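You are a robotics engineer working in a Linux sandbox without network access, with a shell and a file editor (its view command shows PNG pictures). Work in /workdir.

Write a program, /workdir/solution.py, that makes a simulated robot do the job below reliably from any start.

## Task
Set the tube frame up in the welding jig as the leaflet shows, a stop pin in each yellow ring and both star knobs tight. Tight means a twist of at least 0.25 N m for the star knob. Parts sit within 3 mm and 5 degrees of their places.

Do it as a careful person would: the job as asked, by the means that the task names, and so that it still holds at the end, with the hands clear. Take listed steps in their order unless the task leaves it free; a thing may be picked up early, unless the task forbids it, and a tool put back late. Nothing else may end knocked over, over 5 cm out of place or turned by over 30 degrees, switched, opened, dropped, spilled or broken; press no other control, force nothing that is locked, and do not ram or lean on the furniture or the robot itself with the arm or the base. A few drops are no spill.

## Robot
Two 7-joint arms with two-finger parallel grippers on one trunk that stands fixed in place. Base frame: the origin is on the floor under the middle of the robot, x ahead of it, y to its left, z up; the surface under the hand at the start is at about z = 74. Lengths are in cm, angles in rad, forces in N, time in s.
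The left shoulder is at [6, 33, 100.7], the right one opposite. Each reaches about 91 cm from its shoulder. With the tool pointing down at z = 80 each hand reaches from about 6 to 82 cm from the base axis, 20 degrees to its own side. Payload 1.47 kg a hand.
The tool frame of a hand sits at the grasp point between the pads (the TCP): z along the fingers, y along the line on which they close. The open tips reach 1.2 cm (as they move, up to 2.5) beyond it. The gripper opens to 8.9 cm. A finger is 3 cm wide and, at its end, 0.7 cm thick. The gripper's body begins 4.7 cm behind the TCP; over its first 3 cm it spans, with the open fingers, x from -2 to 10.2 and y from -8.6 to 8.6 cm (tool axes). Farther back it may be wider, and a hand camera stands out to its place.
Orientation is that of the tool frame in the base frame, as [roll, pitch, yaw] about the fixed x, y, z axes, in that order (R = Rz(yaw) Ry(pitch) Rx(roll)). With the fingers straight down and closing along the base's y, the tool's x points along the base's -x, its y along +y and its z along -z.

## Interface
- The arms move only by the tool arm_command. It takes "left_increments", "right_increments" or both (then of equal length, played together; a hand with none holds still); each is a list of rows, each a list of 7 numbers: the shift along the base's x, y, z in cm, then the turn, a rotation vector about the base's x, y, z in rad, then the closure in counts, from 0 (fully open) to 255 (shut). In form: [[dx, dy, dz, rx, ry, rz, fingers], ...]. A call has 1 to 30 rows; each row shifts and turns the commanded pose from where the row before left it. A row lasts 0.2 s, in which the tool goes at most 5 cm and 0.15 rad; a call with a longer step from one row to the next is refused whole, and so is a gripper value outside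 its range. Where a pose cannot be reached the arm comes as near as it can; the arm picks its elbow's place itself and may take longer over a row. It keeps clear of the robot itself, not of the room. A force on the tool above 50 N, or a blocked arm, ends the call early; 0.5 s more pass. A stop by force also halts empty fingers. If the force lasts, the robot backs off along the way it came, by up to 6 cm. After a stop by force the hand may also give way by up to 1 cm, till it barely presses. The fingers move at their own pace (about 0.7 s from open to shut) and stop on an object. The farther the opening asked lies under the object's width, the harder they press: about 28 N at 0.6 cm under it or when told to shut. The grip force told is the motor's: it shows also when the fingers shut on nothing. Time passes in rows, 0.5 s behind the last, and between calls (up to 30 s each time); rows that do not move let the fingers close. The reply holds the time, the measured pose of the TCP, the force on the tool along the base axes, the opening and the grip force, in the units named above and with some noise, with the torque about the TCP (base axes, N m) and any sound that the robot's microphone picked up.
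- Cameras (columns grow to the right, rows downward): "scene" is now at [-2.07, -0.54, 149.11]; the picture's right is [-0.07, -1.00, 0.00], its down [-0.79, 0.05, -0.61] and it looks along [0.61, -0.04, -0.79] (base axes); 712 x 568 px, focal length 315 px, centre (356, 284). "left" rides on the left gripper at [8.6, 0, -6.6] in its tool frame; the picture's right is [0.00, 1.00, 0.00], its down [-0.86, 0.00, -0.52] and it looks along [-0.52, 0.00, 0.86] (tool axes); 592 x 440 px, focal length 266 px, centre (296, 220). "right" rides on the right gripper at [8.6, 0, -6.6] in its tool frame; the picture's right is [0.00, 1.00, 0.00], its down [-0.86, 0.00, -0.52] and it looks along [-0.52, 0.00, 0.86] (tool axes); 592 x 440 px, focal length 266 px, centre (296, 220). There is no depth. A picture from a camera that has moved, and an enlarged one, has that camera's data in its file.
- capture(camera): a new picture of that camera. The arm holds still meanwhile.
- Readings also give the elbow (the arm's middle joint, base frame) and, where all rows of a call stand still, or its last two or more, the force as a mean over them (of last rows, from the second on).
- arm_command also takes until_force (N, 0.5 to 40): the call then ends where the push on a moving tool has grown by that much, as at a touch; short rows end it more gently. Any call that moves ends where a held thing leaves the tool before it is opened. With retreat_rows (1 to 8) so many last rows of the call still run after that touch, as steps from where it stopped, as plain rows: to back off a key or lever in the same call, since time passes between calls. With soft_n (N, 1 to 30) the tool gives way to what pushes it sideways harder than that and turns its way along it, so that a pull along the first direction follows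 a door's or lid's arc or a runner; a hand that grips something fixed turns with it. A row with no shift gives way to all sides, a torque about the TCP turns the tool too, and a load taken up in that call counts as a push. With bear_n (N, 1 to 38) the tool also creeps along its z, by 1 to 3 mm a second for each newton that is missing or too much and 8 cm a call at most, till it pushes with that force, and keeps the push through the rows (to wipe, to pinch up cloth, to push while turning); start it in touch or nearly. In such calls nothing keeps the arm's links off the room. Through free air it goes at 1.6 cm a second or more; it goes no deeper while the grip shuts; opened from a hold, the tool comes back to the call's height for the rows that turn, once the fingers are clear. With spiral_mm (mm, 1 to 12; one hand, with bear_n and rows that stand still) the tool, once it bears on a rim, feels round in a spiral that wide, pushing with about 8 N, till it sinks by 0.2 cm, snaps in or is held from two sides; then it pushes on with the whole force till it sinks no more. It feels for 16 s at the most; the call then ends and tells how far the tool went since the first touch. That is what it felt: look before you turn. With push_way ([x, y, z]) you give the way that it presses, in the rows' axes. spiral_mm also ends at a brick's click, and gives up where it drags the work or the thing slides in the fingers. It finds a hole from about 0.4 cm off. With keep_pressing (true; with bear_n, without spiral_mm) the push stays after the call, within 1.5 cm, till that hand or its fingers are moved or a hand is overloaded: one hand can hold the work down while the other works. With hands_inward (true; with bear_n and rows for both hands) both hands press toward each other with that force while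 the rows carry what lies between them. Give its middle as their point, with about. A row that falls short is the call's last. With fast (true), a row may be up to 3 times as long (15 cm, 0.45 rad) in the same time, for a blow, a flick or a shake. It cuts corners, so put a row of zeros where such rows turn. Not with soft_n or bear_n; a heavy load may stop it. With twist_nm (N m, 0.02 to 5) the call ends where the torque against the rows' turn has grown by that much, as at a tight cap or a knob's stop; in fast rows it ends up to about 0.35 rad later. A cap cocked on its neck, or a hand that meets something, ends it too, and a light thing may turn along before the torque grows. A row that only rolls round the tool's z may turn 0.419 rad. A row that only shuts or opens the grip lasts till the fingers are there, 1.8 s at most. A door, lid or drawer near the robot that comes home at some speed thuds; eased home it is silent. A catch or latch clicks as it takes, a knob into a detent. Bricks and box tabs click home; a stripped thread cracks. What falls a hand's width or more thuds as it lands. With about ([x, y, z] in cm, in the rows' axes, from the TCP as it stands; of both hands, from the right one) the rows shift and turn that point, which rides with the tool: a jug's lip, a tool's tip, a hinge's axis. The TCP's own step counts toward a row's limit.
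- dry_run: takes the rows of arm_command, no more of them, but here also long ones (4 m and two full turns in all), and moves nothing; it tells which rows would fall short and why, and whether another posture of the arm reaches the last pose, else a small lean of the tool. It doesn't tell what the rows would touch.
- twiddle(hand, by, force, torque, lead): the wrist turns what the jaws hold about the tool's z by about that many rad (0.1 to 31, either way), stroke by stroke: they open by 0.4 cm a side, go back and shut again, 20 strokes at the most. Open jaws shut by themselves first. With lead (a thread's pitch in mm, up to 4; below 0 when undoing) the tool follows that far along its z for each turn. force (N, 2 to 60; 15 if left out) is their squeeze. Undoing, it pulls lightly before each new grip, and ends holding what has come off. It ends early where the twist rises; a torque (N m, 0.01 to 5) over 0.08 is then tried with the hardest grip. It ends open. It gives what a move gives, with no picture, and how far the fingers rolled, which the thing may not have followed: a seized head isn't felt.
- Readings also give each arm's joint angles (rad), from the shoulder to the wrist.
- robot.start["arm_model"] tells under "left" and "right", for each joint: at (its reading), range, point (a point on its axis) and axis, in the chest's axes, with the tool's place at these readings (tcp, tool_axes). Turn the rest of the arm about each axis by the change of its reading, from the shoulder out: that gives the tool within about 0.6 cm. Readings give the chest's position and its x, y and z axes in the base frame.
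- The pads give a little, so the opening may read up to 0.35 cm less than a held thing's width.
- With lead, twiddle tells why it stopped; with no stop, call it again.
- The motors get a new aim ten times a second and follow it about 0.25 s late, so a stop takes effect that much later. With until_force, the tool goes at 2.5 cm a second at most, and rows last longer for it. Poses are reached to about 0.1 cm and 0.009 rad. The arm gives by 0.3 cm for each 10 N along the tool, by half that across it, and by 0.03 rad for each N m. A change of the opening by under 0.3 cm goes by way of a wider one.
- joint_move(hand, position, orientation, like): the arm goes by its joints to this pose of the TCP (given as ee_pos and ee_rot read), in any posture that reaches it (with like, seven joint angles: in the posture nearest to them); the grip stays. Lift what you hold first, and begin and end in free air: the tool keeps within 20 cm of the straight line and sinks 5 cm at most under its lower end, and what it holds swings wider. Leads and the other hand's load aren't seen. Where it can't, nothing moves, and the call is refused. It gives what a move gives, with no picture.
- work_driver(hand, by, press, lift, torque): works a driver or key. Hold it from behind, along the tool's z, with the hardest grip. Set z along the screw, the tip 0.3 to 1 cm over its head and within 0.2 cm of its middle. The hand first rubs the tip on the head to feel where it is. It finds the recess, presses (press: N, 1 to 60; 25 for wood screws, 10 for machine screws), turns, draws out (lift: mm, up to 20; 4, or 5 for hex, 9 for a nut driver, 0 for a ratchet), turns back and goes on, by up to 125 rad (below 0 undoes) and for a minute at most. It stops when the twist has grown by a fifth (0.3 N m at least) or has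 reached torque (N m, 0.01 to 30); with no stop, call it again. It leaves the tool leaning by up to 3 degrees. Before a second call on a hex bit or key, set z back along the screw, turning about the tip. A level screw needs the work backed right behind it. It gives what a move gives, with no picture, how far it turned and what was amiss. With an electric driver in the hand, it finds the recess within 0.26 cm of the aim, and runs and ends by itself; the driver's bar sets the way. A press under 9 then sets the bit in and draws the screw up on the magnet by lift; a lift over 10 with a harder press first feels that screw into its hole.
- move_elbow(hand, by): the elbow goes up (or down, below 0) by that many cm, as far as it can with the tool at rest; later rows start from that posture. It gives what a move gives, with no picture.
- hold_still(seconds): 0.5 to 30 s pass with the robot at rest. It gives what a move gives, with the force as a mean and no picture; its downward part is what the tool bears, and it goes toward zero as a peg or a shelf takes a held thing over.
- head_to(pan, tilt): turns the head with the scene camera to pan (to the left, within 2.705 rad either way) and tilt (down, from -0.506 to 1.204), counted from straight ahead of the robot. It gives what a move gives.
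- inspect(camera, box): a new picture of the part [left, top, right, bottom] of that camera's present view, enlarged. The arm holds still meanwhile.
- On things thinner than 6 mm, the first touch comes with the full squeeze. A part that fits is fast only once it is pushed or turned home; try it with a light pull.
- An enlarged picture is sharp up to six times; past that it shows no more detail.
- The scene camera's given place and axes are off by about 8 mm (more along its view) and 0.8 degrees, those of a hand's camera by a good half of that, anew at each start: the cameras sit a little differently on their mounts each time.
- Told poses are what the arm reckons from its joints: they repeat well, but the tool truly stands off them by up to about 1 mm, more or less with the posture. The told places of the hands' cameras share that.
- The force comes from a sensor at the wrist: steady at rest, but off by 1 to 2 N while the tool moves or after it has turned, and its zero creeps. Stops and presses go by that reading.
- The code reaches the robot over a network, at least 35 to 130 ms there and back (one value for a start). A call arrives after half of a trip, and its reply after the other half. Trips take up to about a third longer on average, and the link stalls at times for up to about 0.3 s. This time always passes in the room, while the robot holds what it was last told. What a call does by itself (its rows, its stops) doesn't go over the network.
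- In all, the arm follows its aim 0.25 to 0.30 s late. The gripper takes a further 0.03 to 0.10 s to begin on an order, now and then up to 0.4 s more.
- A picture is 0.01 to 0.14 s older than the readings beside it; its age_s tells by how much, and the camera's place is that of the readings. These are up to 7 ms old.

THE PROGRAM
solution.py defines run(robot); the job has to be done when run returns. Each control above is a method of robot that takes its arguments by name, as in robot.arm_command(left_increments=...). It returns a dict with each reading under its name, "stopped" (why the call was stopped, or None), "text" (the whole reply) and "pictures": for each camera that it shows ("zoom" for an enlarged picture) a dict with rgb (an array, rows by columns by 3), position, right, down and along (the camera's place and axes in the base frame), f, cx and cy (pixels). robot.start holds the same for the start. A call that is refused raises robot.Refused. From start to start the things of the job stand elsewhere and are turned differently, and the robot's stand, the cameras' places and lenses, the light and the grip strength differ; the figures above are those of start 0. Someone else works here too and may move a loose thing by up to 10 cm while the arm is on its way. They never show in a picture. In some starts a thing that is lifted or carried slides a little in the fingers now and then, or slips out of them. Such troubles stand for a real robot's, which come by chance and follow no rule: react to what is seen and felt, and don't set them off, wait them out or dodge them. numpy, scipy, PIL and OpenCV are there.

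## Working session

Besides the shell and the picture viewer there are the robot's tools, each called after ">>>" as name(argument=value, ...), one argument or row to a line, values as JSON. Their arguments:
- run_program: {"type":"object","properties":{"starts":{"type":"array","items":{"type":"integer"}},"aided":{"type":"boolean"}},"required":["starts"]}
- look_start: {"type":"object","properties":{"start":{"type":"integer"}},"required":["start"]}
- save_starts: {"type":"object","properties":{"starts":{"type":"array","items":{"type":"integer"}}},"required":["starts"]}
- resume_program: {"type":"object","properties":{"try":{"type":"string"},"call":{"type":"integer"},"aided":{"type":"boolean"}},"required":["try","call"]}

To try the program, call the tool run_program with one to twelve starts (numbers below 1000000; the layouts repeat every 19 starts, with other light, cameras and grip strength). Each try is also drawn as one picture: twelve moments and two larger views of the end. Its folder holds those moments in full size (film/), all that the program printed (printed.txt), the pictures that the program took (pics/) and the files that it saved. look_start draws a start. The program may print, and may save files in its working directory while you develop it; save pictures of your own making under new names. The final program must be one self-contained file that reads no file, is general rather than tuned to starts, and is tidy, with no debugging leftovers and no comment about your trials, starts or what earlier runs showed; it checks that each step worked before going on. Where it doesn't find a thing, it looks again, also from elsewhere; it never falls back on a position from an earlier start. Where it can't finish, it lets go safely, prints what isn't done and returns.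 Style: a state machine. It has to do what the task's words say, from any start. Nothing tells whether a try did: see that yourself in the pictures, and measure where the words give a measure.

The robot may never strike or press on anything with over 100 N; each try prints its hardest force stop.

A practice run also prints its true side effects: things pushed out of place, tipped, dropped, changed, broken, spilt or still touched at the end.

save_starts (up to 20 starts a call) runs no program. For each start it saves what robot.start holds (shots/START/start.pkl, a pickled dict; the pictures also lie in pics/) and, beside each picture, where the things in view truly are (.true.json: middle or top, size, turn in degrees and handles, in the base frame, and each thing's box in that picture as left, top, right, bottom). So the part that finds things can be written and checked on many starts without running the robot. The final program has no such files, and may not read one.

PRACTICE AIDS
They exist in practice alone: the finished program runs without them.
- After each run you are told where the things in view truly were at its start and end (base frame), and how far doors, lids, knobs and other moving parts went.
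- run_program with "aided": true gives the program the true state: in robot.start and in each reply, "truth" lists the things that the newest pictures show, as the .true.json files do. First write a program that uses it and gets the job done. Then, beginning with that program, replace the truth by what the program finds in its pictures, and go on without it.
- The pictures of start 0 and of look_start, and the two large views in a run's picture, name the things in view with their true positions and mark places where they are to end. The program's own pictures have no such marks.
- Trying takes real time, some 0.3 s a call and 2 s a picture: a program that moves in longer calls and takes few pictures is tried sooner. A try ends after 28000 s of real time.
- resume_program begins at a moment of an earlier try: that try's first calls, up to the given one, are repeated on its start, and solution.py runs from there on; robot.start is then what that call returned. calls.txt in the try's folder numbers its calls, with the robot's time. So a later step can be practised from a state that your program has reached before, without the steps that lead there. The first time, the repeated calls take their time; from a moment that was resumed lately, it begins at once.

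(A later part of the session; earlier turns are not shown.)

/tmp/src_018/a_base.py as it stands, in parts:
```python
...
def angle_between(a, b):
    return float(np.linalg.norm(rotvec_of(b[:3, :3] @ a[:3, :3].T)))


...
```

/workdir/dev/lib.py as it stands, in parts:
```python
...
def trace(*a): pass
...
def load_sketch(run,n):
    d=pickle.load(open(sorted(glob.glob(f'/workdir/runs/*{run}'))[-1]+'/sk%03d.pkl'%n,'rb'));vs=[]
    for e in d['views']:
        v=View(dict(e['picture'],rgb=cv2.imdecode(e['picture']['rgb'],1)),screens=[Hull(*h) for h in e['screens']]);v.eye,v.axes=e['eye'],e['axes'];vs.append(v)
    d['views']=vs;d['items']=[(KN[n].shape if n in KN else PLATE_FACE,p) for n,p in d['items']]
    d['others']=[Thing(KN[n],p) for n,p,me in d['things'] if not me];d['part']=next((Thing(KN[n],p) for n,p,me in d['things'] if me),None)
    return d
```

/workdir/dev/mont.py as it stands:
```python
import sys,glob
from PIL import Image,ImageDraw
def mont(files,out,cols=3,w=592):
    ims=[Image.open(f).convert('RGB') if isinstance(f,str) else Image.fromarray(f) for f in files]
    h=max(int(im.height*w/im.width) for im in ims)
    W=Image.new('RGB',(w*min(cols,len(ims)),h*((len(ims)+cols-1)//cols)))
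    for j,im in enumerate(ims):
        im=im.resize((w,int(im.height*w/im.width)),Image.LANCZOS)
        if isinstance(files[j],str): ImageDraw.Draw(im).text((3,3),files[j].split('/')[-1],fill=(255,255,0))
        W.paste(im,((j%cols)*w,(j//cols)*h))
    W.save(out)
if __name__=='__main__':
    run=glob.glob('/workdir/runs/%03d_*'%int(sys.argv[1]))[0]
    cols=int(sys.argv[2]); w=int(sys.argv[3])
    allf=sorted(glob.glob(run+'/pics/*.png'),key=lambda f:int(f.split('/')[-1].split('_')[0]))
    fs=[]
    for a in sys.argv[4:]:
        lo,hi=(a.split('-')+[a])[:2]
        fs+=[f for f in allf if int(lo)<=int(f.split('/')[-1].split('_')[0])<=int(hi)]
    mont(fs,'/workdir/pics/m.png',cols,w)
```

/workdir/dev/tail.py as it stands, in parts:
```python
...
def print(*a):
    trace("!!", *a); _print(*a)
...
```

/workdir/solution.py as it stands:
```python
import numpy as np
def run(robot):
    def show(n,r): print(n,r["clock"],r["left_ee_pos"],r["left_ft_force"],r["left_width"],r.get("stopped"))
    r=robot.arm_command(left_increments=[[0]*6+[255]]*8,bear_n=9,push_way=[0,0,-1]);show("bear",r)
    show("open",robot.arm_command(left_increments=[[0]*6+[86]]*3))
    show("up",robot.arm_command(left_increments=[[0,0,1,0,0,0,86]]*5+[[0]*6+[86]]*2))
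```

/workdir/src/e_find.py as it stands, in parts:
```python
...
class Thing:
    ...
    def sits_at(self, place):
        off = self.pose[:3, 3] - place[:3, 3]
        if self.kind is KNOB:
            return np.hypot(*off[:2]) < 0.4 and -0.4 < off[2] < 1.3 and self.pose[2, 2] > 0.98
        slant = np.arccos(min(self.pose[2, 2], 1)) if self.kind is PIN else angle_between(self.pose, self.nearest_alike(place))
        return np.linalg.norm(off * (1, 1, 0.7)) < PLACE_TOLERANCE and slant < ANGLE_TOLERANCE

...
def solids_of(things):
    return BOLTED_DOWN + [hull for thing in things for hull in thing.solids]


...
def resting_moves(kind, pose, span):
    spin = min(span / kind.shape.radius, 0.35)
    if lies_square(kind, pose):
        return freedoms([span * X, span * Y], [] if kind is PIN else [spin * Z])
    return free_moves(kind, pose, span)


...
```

```bash
cd /workdir && cat > dev/t_end.py <<'EOF'
"""offsets of tubes in the last survey and in the one before the bars"""
from lib import *
cv2.setNumThreads(1)
for r in sorted(glob.glob(f'runs/{sys.argv[1]}_*')):
    ns=[int(l.split()[1]) for l in open(r+'/trace.txt') if l.startswith('sketch') and 'survey' in l]
    ds=(load_sketch(r[5:],n) for n in ns)
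    allof=lambda d:d['others']+[d['part']]*bool(d['part'])
    first=next(d for d in ds if sum(t.kind in TUBES and t.placed for t in allof(d))==5)
    for d in (first,load_sketch(r[5:],ns[-1]))[len(sys.argv)<3:]:
        v=d['views'][0];P=[t for t in allof(d) if t.placed];txt=r[14:]
        for k in SLENDER:
            for pl in k.places:
                if not any(t.kind is k and t.sits_at(pl) for t in P): continue
                so=solids_of(t for t in P if not (t.kind is k and t.sits_at(pl)))
                m=fit(k.shape,pl,[v],resting_moves(k,pl,.4),so)
                txt+=' %s%+.2f,%+.2f'%(k.name[:2],*(m.pose-pl)[:2,3])+('/%.1f°'%np.degrees(angle_between(m.pose,pl)) if k is CLAMP else '/%02d'%(100*m.ends))
        print(txt)
EOF
python3 dev/t_end.py 019 both
```

```text
23 lo+0.12,+0.01/59 lo+0.01,+0.02/65 sh+0.21,-0.05/36 sh+0.06,-0.09/73 cr-0.01,+0.02/21
23 lo+0.11,-0.00/55 lo+0.00,+0.02/65 sh+0.21,-0.05/34 sh+0.06,-0.09/73 cr-0.01,+0.03/20 cl+0.10,-0.01/0.4° cl+0.12,-0.01/0.0°
24 lo+0.17,+0.01/57 lo+0.04,+0.10/66 sh-0.08,+0.01/27 sh+0.20,-0.07/75 cr+0.01,+0.07/18
24 lo+0.16,+0.01/56 lo+0.03,+0.10/69 sh+0.22,+0.01/34 sh+0.20,-0.07/77 cr+0.01,+0.08/17 cl+0.13,-0.07/0.3° cl+0.10,-0.02/0.2°
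26 lo+0.06,+0.00/46 lo+0.02,-0.01/62 sh+0.18,+0.02/44 sh-0.13,+0.03/46 cr+0.02,+0.03/43
26 lo+0.06,-0.02/59 lo+0.03,-0.00/70 sh+0.19,+0.09/23 sh-0.12,+0.02/48 cr+0.03,+0.03/43 cl-0.06,-0.07/0.0° cl+0.11,+0.04/0.2°
27 lo+0.14,+0.03/44 lo+0.02,+0.03/64 sh+0.14,+0.01/54 sh+0.05,+0.06/66 cr-0.04,-0.01/63
27 lo+0.13,+0.04/57 lo+0.03,+0.02/77 sh+0.10,+0.10/53 sh+0.05,+0.05/66 cr-0.03,-0.00/54 cl+0.10,+0.00/0.0° cl+0.10,-0.01/0.1°
29 lo+0.16,-0.04/79 lo+0.06,+0.02/58 sh+0.11,-0.00/58 sh+0.05,-0.08/55 cr-0.00,-0.00/24
29 lo+0.17,-0.02/78 lo+0.06,-0.01/61 sh+0.13,+0.04/62 sh+0.08,-0.07/55 cr+0.01,+0.02/21 cl+0.04,-0.07/0.0° cl+0.07,+0.00/0.0°
31 lo+0.12,+0.01/76 lo+0.06,-0.04/72 sh+0.10,+0.09/77 sh-0.04,+0.04/58 cr+0.11,+0.04/43
31 lo+0.12,+0.02/76 lo+0.05,-0.03/71 sh+0.09,+0.08/76 sh-0.05,+0.04/55 cr+0.11,+0.05/42 cl-0.00,-0.09/0.2° cl+0.02,+0.05/0.3°
32 lo+0.16,+0.00/72 lo+0.08,+0.07/54 sh-0.01,-0.04/43 sh-0.08,+0.06/46 cr+0.12,+0.08/54
32 lo+0.15,-0.00/72 lo+0.07,+0.06/45 sh+0.00,-0.07/47 sh-0.08,+0.06/48 cr+0.11,+0.08/57 cl+0.07,-0.08/0.2° cl+0.04,-0.07/0.1°
33 lo+0.11,+0.09/49 lo+0.07,-0.01/56 sh-0.11,-0.02/37 sh-0.05,+0.02/67 cr+0.09,+0.04/69
33 lo+0.11,+0.09/46 lo+0.07,-0.01/56 sh-0.11,-0.02/36 sh-0.05,+0.02/67 cr+0.09,+0.04/68 cl+0.04,-0.01/0.0° cl+0.01,+0.07/0.3°
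34 lo+0.13,+0.06/78 lo+0.03,+0.03/52 sh+0.09,+0.10/50 sh-0.10,+0.10/60 cr+0.10,+0.01/49
34 lo+0.13,+0.06/76 lo+0.03,+0.03/54 sh+0.09,+0.10/50 sh-0.11,+0.10/60 cr+0.11,-0.00/48 cl+0.11,-0.09/0.1° cl-0.00,-0.06/0.1°
35 lo+0.14,-0.02/42 lo+0.07,+0.01/51 sh+0.20,-0.07/43 sh-0.05,+0.06/65 cr+0.10,-0.01/57
35 lo+0.14,-0.02/56 lo+0.07,+0.02/59 sh+0.19,-0.03/55 sh-0.05,+0.06/63 cr+0.10,+0.00/57 cl+0.01,-0.08/0.0° cl+0.07,-0.05/0.1°
```

```bash
cd /workdir && wc -l src/*.py && cat dev/build.py && cat dev/tail.py && ls runs | tail -30
```

```text
   203 src/a_base.py
   140 src/b_shapes.py
   230 src/c_view.py
    78 src/d_fit.py
   338 src/e_find.py
   187 src/f_hand.py
   252 src/g_plan.py
   241 src/h_arm.py
   546 src/i_job.py
  2215 total
"""python3 dev/build.py [final] [extra.py ...]"""
import sys,glob,re
src=''.join(open(f).read().rstrip('\n')+'\n'+('\n' if i else '\n') for i,f in enumerate(sorted(glob.glob('/workdir/src/*.py'))))
src=re.sub(r'\n{4,}','\n\n\n',src).rstrip('\n')+'\n'
if 'final' in sys.argv:
    src=''.join(l for l in src.splitlines(True) if not re.match(r'\s*(trace|sketch)\(',l))
else:
    src+=open('/workdir/dev/tail.py').read()+''.join(open(f).read() for f in sys.argv[1:])
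compile(src,'solution.py','exec');open('/workdir/solution.py','w').write(src);print(src.count('\n'),'lines')

import dis,builtins,os,ast
os.chdir('/tmp');G={'__name__':'__main__'};code=compile(src,'solution.py','exec');exec(code,G)
def walk(c):
    for i in dis.get_instructions(c):
        if i.opname=='LOAD_GLOBAL' and i.argval not in G and not hasattr(builtins,i.argval): print('UNDEFINED',i.argval,c.co_name,i.positions.lineno)
    for k in c.co_consts:
        if hasattr(k,'co_code'): walk(k)
walk(code)
tree=ast.parse(src)
defined={n.name for n in ast.walk(tree) if isinstance(n,(ast.FunctionDef,ast.ClassDef))}|{n.attr for n in ast.walk(tree) if isinstance(n,ast.Attribute) and isinstance(n.ctx,ast.Store)}|{n.id for c in ast.walk(tree) if isinstance(c,ast.ClassDef) for b in c.body if not isinstance(b,ast.FunctionDef) for n in ast.walk(b) if isinstance(n,ast.Name)}
import numpy,cv2,itertools,time,pickle,traceback,io
from scipy.spatial.transform import Rotation
known=set().union(*map(dir,(numpy,numpy.ndarray,numpy.linalg,numpy.random,numpy.random.Generator,cv2,itertools,Rotation,list,dict,set,str,time,pickle,traceback,io.StringIO)))|{'equations','vertices','fun','x','start','Refused','inspect'}
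for n in ast.walk(tree):
    if isinstance(n,ast.Attribute) and n.attr not in defined|known: print('ATTR?',n.attr,n.lineno)


import pickle, time, traceback
np.set_printoptions(precision=2, suppress=True, linewidth=200)
_LOG = open("trace.txt", "w")
_N = [0]
def _fmt(a):
    if isinstance(a, (float, np.floating)): return "%.2f" % a
    if isinstance(a, tuple): return "(" + " ".join(map(_fmt, a)) + ")"
    if isinstance(a, (list, np.ndarray)): return "[" + " ".join("%.2f" % x for x in np.ravel(a)) + "]"
    return str(a)
def trace(*a):
    _LOG.write(" ".join(map(_fmt, a)) + "\n"); _LOG.flush()
_print = print
def print(*a):
    trace("!!", *a); _print(*a)
def sketch(name, views, items):
    _N[0] += 1
    trace("sketch", _N[0], name)
    names = {id(k.shape): k.name for k in ORDER + (RACK, LEAFLET)}
    vs = [dict(picture=dict(v.picture, rgb=cv2.imencode(".png", v.rgb)[1]), eye=v.eye, axes=v.axes, screens=[(h.planes, h.corners) for h in v.screens]) for v in views]
    job = _JOB[0]
    pickle.dump(dict(name=name, views=vs, items=[(names.get(id(s), "face"), p) for s, p in items], things=[(t.kind.name, t.pose, t is job.move.part) for t in job.things],
                     tool=job.move.arm.pose if job.move.arm else None, held=job.held), open("sk%03d.pkl" % _N[0], "wb"))
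_JOB = []
_LIMIT = [2800, 13]
_T0 = time.time()
_choose = JigJob.choose
def _limited(self):
    if self.link.readings["clock"] > _LIMIT[0] or self.searches > 1 or self.setbacks > _LIMIT[1]:
        print("DEV LIMIT"); return State.FINISH
    return _choose(self)
JigJob.choose = _limited
def run(robot):
    t0 = time.time()
    if len(robot.start.get("pictures", {})) < 3:
        robot.start["pictures"] = {c: robot.capture(camera=c)["pictures"][c] for c in ("scene", "left", "right")}
    _LIMIT[0] += robot.start["clock"]
    _JOB.append(JigJob(robot))
    try:
        _JOB[0].run()
    except Exception:
        print(traceback.format_exc())
    _print("real", round(time.time() - t0), "clock", _JOB[0].link.readings["clock"], "moves", _JOB[0].moves)
017_start20
017_start21
017_start22
017_start23
017_start25
017_start30
017_start34
017_start37
018_start23
018_start24
018_start26
018_start27
018_start29
018_start31
018_start32
018_start33
018_start34
018_start35
019_start23
019_start24
019_start26
019_start27
019_start29
019_start31
019_start32
019_start33
019_start34
019_start35
020_start24
021_start24
```

```bash
cd /workdir && cat src/a_base.py src/b_shapes.py
```

```text
"""Set the tube frame up in the welding jig.

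A state machine surveys the bench, then fetches and fits the parts in the
leaflet's order: stop pins, long tubes, short tubes, cross tube, clamp bars and
star knobs.  Everything is located by matching the outlines of its known shape
to the edges in the pictures.  Lengths are in cm and poses are 4 x 4 matrices.
"""

import contextlib
import itertools
from dataclasses import dataclass, replace
from enum import Enum, auto
from functools import cached_property, lru_cache

import cv2
import numpy as np
from scipy.optimize import least_squares, linear_sum_assignment
from scipy.spatial import ConvexHull
from scipy.spatial.distance import cdist
from scipy.spatial.transform import Rotation

# --------------------------------------------------------------------------
# Geometry
# --------------------------------------------------------------------------

X, Y, Z = np.eye(3)


def unit(v):
    v = np.asarray(v, float)
    return v / np.maximum(np.linalg.norm(v, axis=-1, keepdims=True), 1e-9)


def wrap(angle, period=2 * np.pi):
    return (angle + period / 2) % period - period / 2


def heading(v):
    return np.arctan2(v[..., 1], v[..., 0])


def turn(rotvec):
    return cv2.Rodrigues(np.asarray(rotvec, float))[0]


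def turn_between(a, b):
    """The shortest rotation that takes the unit vector a to b."""
    axis = np.cross(a, b)
    return turn(unit(axis) * np.arctan2(np.linalg.norm(axis), a @ b))


def rotvec_of(matrix):
    return Rotation.from_matrix(matrix).as_rotvec()


def pose_at(position, rotation=np.eye(3)):
    pose = np.eye(4)
    pose[:3, :3], pose[:3, 3] = rotation, position
    return pose


def inverse(pose):
    back = pose[:3, :3].T
    return pose_at(-back @ pose[:3, 3], back)


def carry(pose, points):
    return np.asarray(points) @ pose[:3, :3].T + pose[:3, 3]


def shifted(pose, shift):
    return pose_at(pose[:3, 3] + shift, pose[:3, :3])


def nudged(pose, twist):
    """The pose shifted by twist[:3] and turned about its origin by twist[3:]."""
    return pose_at(pose[:3, 3] + twist[:3], turn(twist[3:]) @ pose[:3, :3])


def apart(a, b):
    return float(np.linalg.norm(a[:3, 3] - b[:3, 3]))


def angle_between(a, b):
    return float(np.linalg.norm(rotvec_of(b[:3, :3] @ a[:3, :3].T)))


def twist_between(a, b):
    return np.r_[b[:3, 3] - a[:3, 3], rotvec_of(b[:3, :3] @ a[:3, :3].T)]


def tool_axes(yaw, tilt=0.0):
    """Fingers down, camera toward yaw; tilt swings the tips the same way."""
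    return turn(Z * yaw) @ turn(-Y * tilt) @ np.diag([1.0, -1.0, -1.0])


def freedoms(shifts=(), turns=()):
    """Twists along which a fit may move a pose, each as long as its range."""
    none = np.zeros(3)
    return np.array([np.r_[s, none] for s in shifts] + [np.r_[none, t] for t in turns])


def ring_of(radius, z, count=32, centre=(0.0, 0.0)):
    angles = np.arange(count) * 2 * np.pi / count
    return np.c_[centre[0] + radius * np.cos(angles), centre[1] + radius * np.sin(angles), np.full(count, z)]


def lathe(profile, count=32, centre=(0.0, 0.0)):
    return np.array([ring_of(radius, z, count, centre) for z, radius in profile])


def block(xs, ys, zs):
    corners = [(xs[0], ys[0]), (xs[1], ys[0]), (xs[1], ys[1]), (xs[0], ys[1])]
    return np.array([[(x, y, z) for x, y in corners] for z in zs], float)


class Hull:
    """A convex solid, as the planes that bound it."""

    def __init__(self, planes, corners):
        self.planes, self.corners = planes, corners
        self.low, self.high = corners.min(0), corners.max(0)

    @classmethod
    def around(cls, points):
        points = np.reshape(points, (-1, 3))
        hull = ConvexHull(points)
        return cls(np.unique(hull.equations.round(4), axis=0), points[hull.vertices])

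    def at(self, pose):
        return Hull(self.planes @ inverse(pose), carry(pose, self.corners))

    def distance(self, points):
        return (points @ self.planes[:, :3].T + self.planes[:, 3]).max(-1)

    def hides(self, eye, points, grow=-0.03):
        start = self.planes[:, :3] @ eye + self.planes[:, 3] - grow
        rate = (points - eye) @ self.planes[:, :3].T
        cross = -start / np.where(abs(rate) < 1e-9, 1e-9, rate)
        enter = np.where(rate < 0, cross, 0).max(-1)
        leave = np.where(rate >= 0, cross, 1).min(-1)
        return enter < leave


class Shape:
    """A solid made of lofts (stacks of closed sections), with its edges sampled.

    marks are (closed curve, outward normal) pairs for holes and paint.
    """

    def __init__(self, lofts, step, marks=(), coarse=None):
        self.pieces = [Hull.around(loft) for loft in lofts]
        self.hulls = [Hull.around(loft) for loft in coarse] if coarse else self.pieces
        edges = [(*edge, i) for i, loft in enumerate(lofts) for edge in self.edges(loft)]
        for curve, normal in marks:
            edges += [(a, b, normal, normal, True, -1) for a, b in zip(curve, np.roll(curve, -1, 0))]
        rows = []
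        for a, b, first, second, sharp, piece in edges:
            length = np.linalg.norm(b - a)
            count = int(np.clip(round(length / step), 1, 24))
            for along in (np.arange(count) + 0.5) / count:
                weight = min(length / count, 2 * step)
                rows.append((a + (b - a) * along, (b - a) / length, first, second, sharp, piece, weight))
        (self.points, self.tangents, self.first, self.second,
         self.sharp, self.piece, self.weights) = map(np.array, zip(*rows))
        self.radius = np.linalg.norm(self.points, axis=1).max()

    @staticmethod
    def edges(loft):
        ahead = np.roll(loft, -1, 1)
        sides = unit(np.cross(ahead[1:] - loft[:-1], loft[1:] - ahead[:-1]))
        caps = [unit(np.cross(loft[k], ahead[k]).sum(0)) * sign for k, sign in ((0, -1), (-1, 1))]
        count = loft.shape[1]
        faces = np.concatenate([[[caps[0]] * count], sides, [[caps[1]] * count]])
        for k, j in itertools.product(range(len(loft)), range(count)):
            below, above = faces[k, j], faces[k + 1, j]
            yield loft[k, j], ahead[k, j], below, above, below @ above < 0.6
            if k + 1 < len(loft):
                before, after = sides[k, j - 1], sides[k, j]
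                yield loft[k, j], loft[k + 1, j], before, after, before @ after < 0.6

    def outline(self, pose, eye):
        """Points, directions and weights of the edges that show from eye."""
        eye = carry(inverse(pose), eye)
        sight = unit(eye - self.points)
        first, second = (np.einsum("ij,ij->i", sight, normals) for normals in (self.first, self.second))
        chosen = np.flatnonzero(((first > 0) != (second > 0)) | (self.sharp & (first > 0)))
        if len(self.pieces) > 1:
            for i, piece in enumerate(self.pieces):
                chosen = chosen[(self.piece[chosen] == i) | ~piece.hides(eye, self.points[chosen])]
        tangents, facing = self.tangents[chosen], np.minimum(first, second)[chosen]
        weights = self.weights[chosen] * np.sqrt(1.001 - np.einsum("ij,ij->i", tangents, sight[chosen]) ** 2)
        weights *= np.where(facing > 0, np.clip(facing / 0.15, 0.01, 1), 1)  # a face seen edge on is one line
        return carry(pose, self.points[chosen]), tangents @ pose[:3, :3].T, weights

    def solids(self, pose):
        return [hull.at(pose) for hull in self.hulls]

    def drop(self, rotation):
        """How far the lowest point lies under the origin."""
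        return -min((piece.corners @ rotation[2]).min() for piece in self.pieces)



# --------------------------------------------------------------------------
# The things of the job.  Places are in the frame of the jig plate: origin in
# the middle of its top, x across it away from the robot, y along it.
# --------------------------------------------------------------------------

TABLE = -3.25
TABLE_X, TABLE_Y = (-40.0, 41.5), (-62.5, 62.5)
BACK_WALL, SIDE_WALL = 43.5, -64.4
RING_RADIUS = 1.57
STUD_HEIGHT = 5.6
RACK_HEIGHT = 2.9
TUBE = 2.5
BAR = 1.2
RINGS = np.array([(10, -12.5, 0), (10, 12.5, 0), (5, -17.5, 0), (5, 17.5, 0), (0, -2.5, 0),
                  (0, 2.5, 0), (-5, -17.5, 0), (-5, 17.5, 0), (-10, -12.5, 0), (-10, 12.5, 0)])
STUDS = [(0, -7.5), (0, 7.5)]
HOLES = [(x, y) for x in range(-10, 11, 5) for y in np.arange(-17.5, 18, 5) if (x, y) not in STUDS]
RACK_HOLES = [(4.8 * i, y) for i in range(-2, 3) for y in (-2.4, 2.4)]
SEAT = -0.1  # the plate's face, under the raised rings


def tube_shape(length, mitre):
    """A square tube along x; a mitred one has its long side toward -y."""
    def loft(half, corner, steps):
        section = np.array([(sy * (half - corner) + corner * np.cos(angle), sz * (half - corner) + corner * np.sin(angle))
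                            for quarter, (sy, sz) in enumerate(((1, 1), (-1, 1), (-1, -1), (1, -1)))
                            for angle in (quarter + np.linspace(0, 1, steps)) * np.pi / 2])
        reach = length / 2 - mitre * (section[:, 0] + TUBE / 2)
        return np.array([np.c_[-reach, section], np.c_[reach, section]])
    mouths = zip(loft(TUBE / 2 - 0.2, 0, 1), unit([(-1, mitre, 0), (1, mitre, 0)]))
    return Shape([loft(TUBE / 2, 0.33, 3)], 0.2, mouths, coarse=[loft(TUBE / 2, 0, 1)])


def knob_shape():
    """Five lobes, the first toward x, over a round hub; the origin is in the head."""
    def star(z, inset, count=60):
        angles = np.arange(count) * 2 * np.pi / count
        return ring_of(2.03 + 0.17 * np.cos(5 * angles) - inset, z, count)
    head = np.array([star(-0.6, 0.15), star(-0.45, 0), star(0.45, 0), star(0.6, 0.15)])
    hub = [(-1.75, 1.08), (-0.6, 1.08)]
    return Shape([head, lathe(hub)], 0.2, [(ring_of(0.44, 0.6, 16), Z), (ring_of(0.45, -1.75, 16), -Z)],
                 coarse=[np.array([star(-0.6, 0, 20), star(0.6, 0, 20)]), lathe(hub, 8)])


def pin_shape():
    head = [(0.0, 1.18), (1.15, 1.18), (1.95, 0.9)]
    shank = [(-2.15, 0.57), (-1.85, 0.76), (0.0, 0.76)]
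    return Shape([lathe(head), lathe(shank)], 0.15, coarse=[lathe(head, 12), lathe([(-2.15, 0.78), (0, 0.78)], 8)])


def bar_shape():
    return Shape([block((-9.17, 9.17), (-1.22, 1.22), (-BAR / 2, BAR / 2))], 0.2,
                 [(ring_of(0.46, side * BAR / 2, 16), side * Z) for side in (1, -1)])


def leaflet_shape():
    easel = np.r_[block((0, 19), (-21.2, 21.2), [0]), block((16.2, 19), (-21.2, 21.2), [25])]
    border = np.array([(0.57, -20.2, 0.88), (0.57, 20.2, 0.88), (15.6, 20.2, 24.1), (15.6, -20.2, 24.1)])
    return Shape([easel], 1.0, [(border, unit((-25, 0, 16.2)))])


@dataclass(frozen=True, eq=False)
class Kind:
    """How a thing looks and lies, and for a part also where it goes."""

    name: str
    shape: Shape
    colour: tuple        # lowest and highest tones, counted from the bench top's
    spine: np.ndarray    # that colour shows at these points, raised by rise
    rise: float
    rests: list          # how it lies on level ground: rotation, and the yaw after which that repeats
    lodgings: list = ()  # how else it may come to lie among other things
    symmetries: tuple = (np.eye(3),)
    places: tuple = ()


def spine_along(axis, reach, middle=(0, 0, 0)):
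    return middle + np.linspace(-reach, reach, 9)[:, None] * axis


def tipped(axis, *degrees, spin=0):
    return [(turn(axis * np.radians(angle)) @ turn(Z * np.radians(spin)), ROUND) for angle in degrees]


def places_at(height, *spots):
    return tuple(pose_at((x, y, height), turn(Z * np.pi / 2 * quarters)) for x, y, quarters in spots)


def spins(axis, count):
    return tuple(turn(axis * 2 * np.pi * k / count) for k in range(count))


def products(first, second):
    return tuple(a @ b for a in first for b in second)


FLAT, ON_SIDE, ON_END, OVER = np.eye(3), turn(X * np.pi / 2), turn(Y * np.pi / 2), turn(Y * np.pi)
ROUND, HALF = 2 * np.pi, np.pi
STEEL = ((-0.55, -0.32, 0.14), (1.0, -0.165, 0.34))

PIN = Kind("stop pin", pin_shape(), ((-0.42, -0.22, 0.04), (1.0, -0.02, 0.3)), np.array([(0, 0, 0.95)]), 1.0,
           [(FLAT, 0), (OVER, 0)] + tipped(Y, 90, 78), tipped(Y, 15, 30, 42, 55, 66, 105, 120, 140, 160),
           spins(Z, 24), places_at(SEAT, *RINGS))
LONG = Kind("long tube", tube_shape(32.35, 1), STEEL, spine_along(X, 13), TUBE / 2,
            tipped(X, 0, 90, -90), tipped(X, 0, 90, -90, 45, -45),
            spins(Y, 2), places_at(SEAT + TUBE / 2, (7.5, 0, 1), (-7.5, 0, -1)))
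SHORT = Kind("short tube", tube_shape(17.35, 1), STEEL, spine_along(X, 6), TUBE / 2,
             LONG.rests, LONG.lodgings,
             spins(Y, 2), places_at(SEAT + TUBE / 2, (0, 15, 2), (0, -15, 0)))
CROSS = Kind("cross tube", tube_shape(12.35, 0), STEEL, spine_along(X, 5), TUBE / 2,
             [(FLAT, HALF)], [(FLAT, HALF), (turn(X * np.pi / 4), HALF)],
             products(spins(X, 4), spins(Z, 2)), places_at(SEAT + TUBE / 2, (0, 0, 0)))
CLAMP = Kind("clamp bar", bar_shape(), ((-1.2, -1.0, 0.4), (0.6, -0.2, 1.2)), spine_along(X, 8, 0.8 * Y), BAR / 2,
             [(FLAT, HALF), (ON_SIDE.T, HALF)], [(FLAT, HALF), (ON_SIDE.T, HALF)] + tipped(X, -45),
             products(spins(X, 2), spins(Z, 2)), places_at(SEAT + TUBE + BAR / 2, *((*stud, 0) for stud in STUDS)))
KNOB = Kind("star knob", knob_shape(), ((-1.5, 0.45, -0.3), (0.6, 3.0, 0.6)), ring_of(1.2, 0, 5), 0.4,
            [(FLAT, ROUND / 5), (OVER, ROUND / 5)] + tipped(Y, 55, 90, spin=180),
            tipped(Y, 18, 36, 72, 110, 135, 160, spin=180) + tipped(Y, 18, 36, 55, 72, 90, 110, 135, 160),
            spins(Z, 5), places_at(SEAT + TUBE + BAR + 1.75, *((*stud, 0) for stud in STUDS)))
ORDER = (PIN, LONG, SHORT, CROSS, CLAMP, KNOB)
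TUBES = (LONG, SHORT, CROSS)
SMALL, SLENDER = (PIN, KNOB), (*TUBES, CLAMP)

RACK = Kind("pin rack", Shape([block((-11.9, 11.9), (-4.7, 4.7), (-RACK_HEIGHT, 0))], 0.5,
                              [(ring_of(0.82, 0, 10, hole), Z) for hole in RACK_HOLES]),
            ((-0.6, 0.09, -0.35), (0.2, 0.3, -0.08)), spine_along(X, 10), 0.0, [(FLAT, HALF)])
LEAFLET = Kind("leaflet", leaflet_shape(), ((0.1, -0.16, 0.03), (1.2, -0.03, 0.3)),
               spine_along(Y, 19, (0.75, 0, 1.15)), 0.0, [(FLAT, HALF / 3)])
KINDS = (LEAFLET, RACK, *SLENDER, KNOB, PIN)

PLATE_FACE = Shape([], 0.3, [(ring_of(RING_RADIUS, 0, 24, ring), Z) for ring in RINGS]
                   + [(ring_of(0.82, SEAT, 12, hole), Z) for hole in HOLES if [*hole, 0] not in RINGS.tolist()])
JIG = ([block((-12.5, 12.5), (-20, 20), (TABLE, SEAT))]
       + [lathe([(SEAT, 0.42), (STUD_HEIGHT, 0.42)], 8, stud) for stud in STUDS]
       + [block((-14.9, 14.9), (y - 1.4, y + 1.4), (TABLE, TABLE + 0.4)) for y in (-15, 15)])
BENDER = [block((19.8, 38.8), (39.6, 58.5), (TABLE, TABLE + 1.3)), lathe([(TABLE, 4.6), (6.8, 4.6)], 12, (29.4, 49.1)),
          *(lathe([(TABLE, 1.4), (7.7, 1.4)], 8, post) for post in ((22.6, 47.1), (27.4, 55.9)))]
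ANVIL = [block((20.7, 39.1), (-57.4, -43.2), (TABLE, 10.8))]
BOLTED_DOWN = [Hull.around(loft) for loft in JIG + BENDER + ANVIL]
```

```bash
cd /workdir && cat src/c_view.py src/d_fit.py
```

```text
# --------------------------------------------------------------------------
# Pictures
# --------------------------------------------------------------------------

GREY = (1 / 3, 1 / 3, 1 / 3)
ECHO = 0.25  # of a strong edge, this share is taken off the weaker ones beside it
DIRECTIONS = 12


class View:
    """A picture with its camera, whose told place is corrected by mount and carried into frame."""

    def __init__(self, picture, mount=np.zeros(6), frame=np.eye(4), screens=()):
        left, _, right = np.linalg.svd([picture["right"], picture["down"], picture["along"]])
        told = left @ right
        self.picture, self.rgb, self.screens = picture, picture["rgb"], list(screens)
        self.eye = carry(frame, picture["position"] + mount[:3] @ told)
        self.axes = turn(mount[3:]) @ told @ frame[:3, :3].T
        self.f = picture["f"]
        self.centre = np.array([picture["cx"], picture["cy"]]) - 0.5
        self.size = np.array(self.rgb.shape[1::-1])

    def project(self, points):
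        local = (points - self.eye) @ self.axes.T
        return local[..., :2] / np.maximum(local[..., 2:], 0.1) * self.f + self.centre

    def on_level(self, pixels, z):
        flat = (np.asarray(pixels, float) - self.centre) / self.f
        rays = flat @ self.axes[:2] + self.axes[2]
        return self.eye + rays * (z - self.eye[2]) / np.minimum(rays[..., 2:], -1e-3)

    def scale(self, points):
        """Pixels per cm at these points."""
        return self.f / np.maximum((points - self.eye) @ self.axes[2], 1.0)

    def box_around(self, points, margin):
        """The part of the picture, in its proportions, that holds the points with margin cm to spare."""
        pixels, spare = self.project(points), margin * self.scale(points.mean(0))
        low, high = np.clip([pixels.min(0) - spare, pixels.max(0) + spare], 0, self.size)
        half = self.size / 2 * np.clip(max(*((high - low) / self.size), self.scale(points.mean(0)) / 36), 1 / 6, 1)
        middle = np.clip((low + high) / 2, half, self.size - half)
        return np.r_[middle - half, middle + half]

    def frames(self, points, border=3):
        pixels = self.project(points)
        return ((pixels > border) & (pixels < self.size - 1 - border)).all(-1)

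    def shows(self, points, solids=()):
        """Which points are in the picture, behind neither robot nor solids."""
        seen = self.frames(points)
        points = points + 0.4 * unit(self.eye - points)
        low, high = np.vstack([points, self.eye]).min(0), np.vstack([points, self.eye]).max(0)
        for hull in [*self.screens, *solids]:
            if seen.any() and (hull.low < high).all() and (hull.high > low).all():
                seen[seen] = ~hull.hides(self.eye, points[seen], 0.12)
        return seen

    @staticmethod
    def sample(image, pixels):
        grid = pixels.reshape(-1, pixels.shape[-2], 2).astype(np.float32)
        values = cv2.remap(image, grid, None, cv2.INTER_LINEAR, borderMode=cv2.BORDER_REPLICATE)
        return values.reshape(pixels.shape[:-1] + image.shape[2:])

    @cached_property
    def tones(self):
        """Log brightness, redness and blueness of every pixel."""
        image = cv2.GaussianBlur(np.add(self.rgb, 12, dtype=np.float32), (0, 0), 0.8)
        return cv2.transform(np.log(image, out=image), np.array([GREY, (1, -1, 0), (0, -1, 1)]))

    @cached_property
    def yellow(self):
        redness, blueness = self.tones[..., 1], self.tones[..., 2]
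        return (blueness + 1.5 * np.maximum(redness - 0.15, 0) < -0.62) & (abs(redness - 0.1) < 0.3)

    @cached_property
    def contrast(self):
        """Brightness and two colour differences without their slow changes, in units of the grain."""
        image = cv2.transform(self.rgb.astype(np.float32), np.array([GREY, (1, 0, -1), (1, -2, 1)]))
        slow = cv2.GaussianBlur(image, (0, 0), 4.0)
        cv2.scaleAdd(slow, -0.8, cv2.GaussianBlur(image, (0, 0), 1.0, dst=image), dst=image)
        grain = np.median(abs(image[2::3, ::3] - image[:-2:3, ::3]), axis=(0, 1)) / 2
        return np.divide(image, np.maximum(grain, 0.1), out=image)

    @cached_property
    def edge_maps(self):
        """The edges of the whole picture by direction, worked out in strips to spare memory."""
        maps = np.zeros((DIRECTIONS, *self.rgb.shape[:2]), np.uint8)
        for top in range(0, len(self.rgb), 200):
            lead = min(top, 6)
            maps[:, top:top + 200] = edges_by_direction(self.contrast[top - lead:top + 206])[:, lead:lead + 200]
        return maps

    def cells(self, points):
        """Rows and columns of the points' pixels."""
        pixels = np.clip(self.project(points) + 0.5, 0, self.size - 1).astype(int)
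        return pixels[..., 1], pixels[..., 0]

    def project_edges(self, points, tangents):
        """Pixels of the points, and unit normals of their edges in the picture."""
        pixels = self.project(points)
        return pixels, unit(self.project(points + 0.01 * tangents) - pixels)[:, ::-1] * (-1, 1)

    def edges_across(self, pixels, normals, reach, keep=6):
        """Offsets (pixels) and strengths (0 to 1) of the best edges on each normal."""
        steps = np.arange(-int(reach) - 2, int(reach) + 3)
        lanes = normals[:, None, None, ::-1] * (1, -1) * np.array([-2.0, 0, 2.0])[:, None, None]
        strip = self.sample(self.contrast, pixels[:, None, None] + lanes + normals[:, None, None] * steps[:, None])
        across = np.linalg.norm((strip[:, :, 2:] - strip[:, :, :-2]).mean(1), axis=2) / 2
        along = np.linalg.norm(strip[:, 2, 2:-2] - strip[:, 0, 2:-2], axis=2) / 4
        before, here, after = across[:, :-2], across[:, 1:-1], across[:, 2:]
        echo = ECHO * cv2.dilate(here, np.ones((1, 13), np.uint8))
        strength = edge_strength(np.maximum(here - echo, 0), along) * ((here >= before) & (here > after))
        offset = steps[2:-2] + np.clip((after - before) / np.maximum(4 * here - 2 * (before + after), 1e-6), -0.5, 0.5)
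        best = np.argsort(-strength, axis=1)[:, :keep]
        return np.take_along_axis(offset, best, 1), np.take_along_axis(strength, best, 1)


def edge_strength(across, along):
    return across ** 2 / (across ** 2 + 4 * along ** 2 + 9)


def edges_by_direction(image):
    """Strength (0 to 255) of the edges at and beside each pixel, for each direction of the normal."""
    dx, dy = (cv2.Sobel(image, cv2.CV_32F, *order, scale=0.125) for order in ((1, 0), (0, 1)))
    xx, xy, yy = (np.einsum("ijk,ijk->ij", a, b) for a, b in ((dx, dx), (dx, dy), (dy, dy)))
    maps = []
    for cos, sin, _ in ring_of(1.0, 0, 2 * DIRECTIONS)[:DIRECTIONS].astype(np.float32):
        across = np.sqrt(abs(xx * cos * cos + xy * 2 * cos * sin + yy * sin * sin))
        along = 0.75 * np.sqrt(abs(xx + yy - across ** 2))
        across = np.maximum(across - ECHO * cv2.dilate(across, np.ones((9, 9), np.uint8)), 0)
        maps.append(cv2.dilate((255 * edge_strength(across, along)).astype(np.uint8), np.ones((3, 3), np.uint8)))
    return np.array(maps)


def fit_circle(points):
    flat = points[:, :2]
    x, y, k = np.linalg.lstsq(np.c_[2 * flat, np.ones(len(flat))], (flat ** 2).sum(1), rcond=None)[0]
    radius = np.sqrt(max(k + x * x + y * y, 0))
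    return np.array([x, y]), radius, np.linalg.norm(flat - (x, y), axis=1).std()


def ring_pixels(view, z):
    """Where the middles of the whole yellow rings lie in the picture."""
    spokes = ring_of(1.0, 0, 48)
    radii = np.linspace(RING_RADIUS - 0.3, RING_RADIUS + 0.35, 40)
    found = []
    for contour in cv2.findContours(view.yellow.astype(np.uint8), cv2.RETR_EXTERNAL, cv2.CHAIN_APPROX_NONE)[0]:
        if len(contour) < 20:
            continue
        middle, radius, spread = fit_circle(view.on_level(contour[:, 0], z))
        if abs(radius - RING_RADIUS) > 0.35 or spread > 0.08:
            continue
        reach = radii * (radius + 0.03) / RING_RADIUS
        rays = np.r_[middle, z] + spokes[:, None] * reach[:, None]
        if not view.frames(rays, 0).all():
            continue
        red = view.sample(view.rgb[..., 0].astype(np.float32), view.project(rays))
        inner, outer = red[:, :4].mean(1, keepdims=True), red[:, -4:].mean(1, keepdims=True)
        rim = reach[0] + ((red - outer) / np.maximum(inner - outer, 1)).mean(1) * np.ptp(reach)
        middle, _, spread = fit_circle(middle + spokes[:, :2] * rim[:, None])
        if spread < 0.03:
            found.append(view.project(np.r_[middle, z]))
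    return np.reshape(found, (-1, 2))


def match_rings(points):
    """The plate pose that puts its rings on most of these points, or None."""
    best, best_score = None, 4.0
    for (a, b), (i, j) in itertools.product(itertools.combinations(points, 2), itertools.permutations(RINGS, 2)):
        span = np.linalg.norm(j - i)
        yaw = wrap(heading(b - a) - heading(j - i))
        if span > 15 and abs(np.linalg.norm(b - a) / span - 1) < 0.06 and abs(yaw) <= np.pi / 2:
            rotation = turn(Z * yaw)
            pose = pose_at((a + b - rotation @ (i + j)) / 2, rotation)
            misses = np.linalg.norm(carry(pose, RINGS)[:, None] - points, axis=2).min(1)
            score = np.exp(-(misses / 1.5) ** 2).sum()
            if score > best_score:
                best, best_score = pose, score
    return best


def find_plate(views, z):
    """The plate's pose from the rings that these views show on level z, or None."""
    points = []
    for view in views:
        for point in view.on_level(ring_pixels(view, z), z):
            if all(np.linalg.norm(point - other) > 2.5 for other in points):
                points.append(point)
    return match_rings(np.array(points)) if len(points) > 4 else None


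def calibrate(pictures, plate, slack):
    """Fit a camera's mount, and the plate's pose within slack cm, to the rings; None if they don't agree."""
    z = plate[2, 3]
    views = [View(picture) for picture in pictures]
    seeming = find_plate(views, z)
    if seeming is None:
        return None
    sightings = []
    for view in views:
        pixels = ring_pixels(view, z)
        gaps = np.linalg.norm(view.on_level(pixels, z)[:, None] - carry(seeming, RINGS), axis=2)
        close = gaps.min(1) < 2.4
        sightings.append((view.picture, pixels[close], RINGS[gaps.argmin(1)[close]]))

    def moved(x):
        return nudged(plate, np.r_[x[6:9], 0, 0, x[9]])

    def misses(x):
        seen = [(View(p, x[:6]).project(carry(moved(x), rings)) - pixels).ravel() for p, pixels, rings in sightings]
        return np.concatenate(seen + [0.2 * x / [0.8, 0.8, 1.5, 0.012, 0.012, 0.012, slack, slack, slack, slack / 20]])

    result = least_squares(misses, np.zeros(10), loss="soft_l1", f_scale=0.6, x_scale="jac")
    trace("calibrate", len(result.fun) // 2 - 5, result.x, np.sqrt(np.mean(result.fun[:-10] ** 2)), moved(result.x)[:3, 3], np.degrees(heading(moved(result.x)[:3, 0])))
    return (result.x[:6], moved(result.x)) if np.median(abs(result.fun)) < 1.0 else None


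def stitched(tiles):
    """One picture from enlarged parts of the same view."""
    f = np.median([tile["f"] for tile in tiles])
    zooms = [f / tile["f"] for tile in tiles]
    lows = np.array([-zoom * np.array([t["cx"], t["cy"]]) for t, zoom in zip(tiles, zooms)])
    highs = lows + [zoom * np.array(t["rgb"].shape[1::-1]) for t, zoom in zip(tiles, zooms)]
    origin = lows.min(0)
    width, height = (highs.max(0) - origin).astype(int)
    rgb = np.zeros((height, width, 3), np.uint8)
    for tile, zoom, low in zip(tiles, zooms, lows):
        warp = np.c_[zoom * np.eye(2), low - origin + (zoom - 1) / 2]
        cv2.warpAffine(tile["rgb"], warp, (width, height), rgb, cv2.INTER_CUBIC, cv2.BORDER_TRANSPARENT)
    return dict(tiles[0], rgb=rgb, f=f, cx=-origin[0], cy=-origin[1])

# --------------------------------------------------------------------------
# Matching outlines to pictures
# --------------------------------------------------------------------------

EDGE_WIDTH = 0.045  # how far an edge may lie off the outline and still count in full
STIFFNESS = 0.02    # the support that a move through its whole range has to gain


@dataclass
class Match:
    pose: np.ndarray
    support: float = 0.0  # share of the visible outline that lies on edges
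    seen: float = 0.0     # share of the outline that is visible, summed over views
    ends: float = 0.0     # of a long thing, the support of the worse end

    def beats(self, support):
        return self.support > support and self.ends > 0.6 * support and self.seen > 0.3


def edge_evidence(shape, pose, views, moves, solids, usable, span):
    """Edges near the outline: how they move with the pose, offsets, strengths, widths, weights and ends."""
    rows, seen = [], 0.0
    for view in views:
        points, tangents, weights = shape.outline(pose, view.eye)
        shown = view.shows(points, solids)
        if usable is not None:
            shown &= usable[view.cells(points)] > 0
        if shown.sum() < 6:
            continue
        seen += weights[shown].sum() / weights.sum()
        points, tangents, weights = points[shown], tangents[shown], weights[shown]
        pixels, normals = view.project_edges(points, tangents)
        motion = moves[:, None, :3] + np.cross(moves[:, None, 3:], points - pose[:3, 3])
        rates = 100 * ((view.project(points + 0.01 * motion) - pixels) * normals).sum(2).T
        scale = view.scale(points)[:, None]
        reach = min(span * np.linalg.norm(rates, axis=1).max() + 0.15 * scale.max() + 3, 150)
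        offsets, strengths = view.edges_across(pixels, normals, reach)
        lengthwise = (points - pose[:3, 3]) @ pose[:3, 0]
        ends = np.sign(lengthwise) * (abs(lengthwise) > 3) * (abs(tangents @ pose[:3, 0]) < 0.95)
        rows.append((rates / scale, offsets / scale, strengths, np.hypot(EDGE_WIDTH, 0.7 / scale), weights, ends))
    return [np.concatenate(column) for column in zip(*rows)], seen


def fit(shape, pose, views, moves, solids, usable=None):
    """Move the pose along the twists in moves till its outline lies on edges; usable masks a single view."""
    random = np.random.default_rng(0)
    amounts = np.zeros(len(moves))
    for span, count in ((1.0, 400), (0.25, 60), (0.0, 1)):
        evidence, seen = edge_evidence(shape, nudged(pose, amounts @ moves), views, moves, solids, usable, span)
        if not evidence:
            return Match(pose)
        rates, offsets, strengths, width, weights, ends = evidence
        weights = weights / weights.sum()

        def judge(steps, blur):
            misses = offsets - (steps @ rates.T)[..., None]
            agreement = strengths / (1 + misses ** 2 / (3 * (width ** 2 + blur ** 2))) ** 2
            nearest = agreement.argmax(2)[..., None]
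            agreement, misses = (np.take_along_axis(a, nearest, 2)[..., 0] for a in (agreement, misses))
            return agreement @ weights - STIFFNESS * ((amounts + steps) ** 2).sum(1), agreement, misses

        blur = 0.15 * span * np.sqrt(weights @ (rates ** 2).sum(1))
        steps = random.uniform(-span, span, (count, len(moves))) * np.linspace(0, 1, count)[:, None] ** 0.3
        steps = steps[np.argsort(-judge(steps, blur)[0])[:16]]
        for _ in range(8):
            _, agreement, misses = judge(steps, blur)
            pull = weights * agreement * 2 / (3 * (width[:, 0] ** 2 + blur ** 2) + misses ** 2)
            curvature = (rates.T * pull[:, None]) @ rates + STIFFNESS * np.eye(len(moves))
            slope = (pull * misses) @ rates - STIFFNESS * (amounts + steps)
            steps = steps + np.linalg.solve(curvature, slope[..., None])[..., 0]
            blur *= 0.65
        scores, agreement, _ = judge(steps, 0.0)
        amounts, agreement = amounts + steps[scores.argmax()], agreement[scores.argmax()]
    support = agreement @ weights
    at_ends = np.array([weights * (ends == end) for end in (-1, 1)])
    worse_end = ((at_ends @ agreement + 0.02 * support) / (at_ends.sum(1) + 0.03)).min()
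    return Match(nudged(pose, amounts @ moves), support, seen, worse_end)
```

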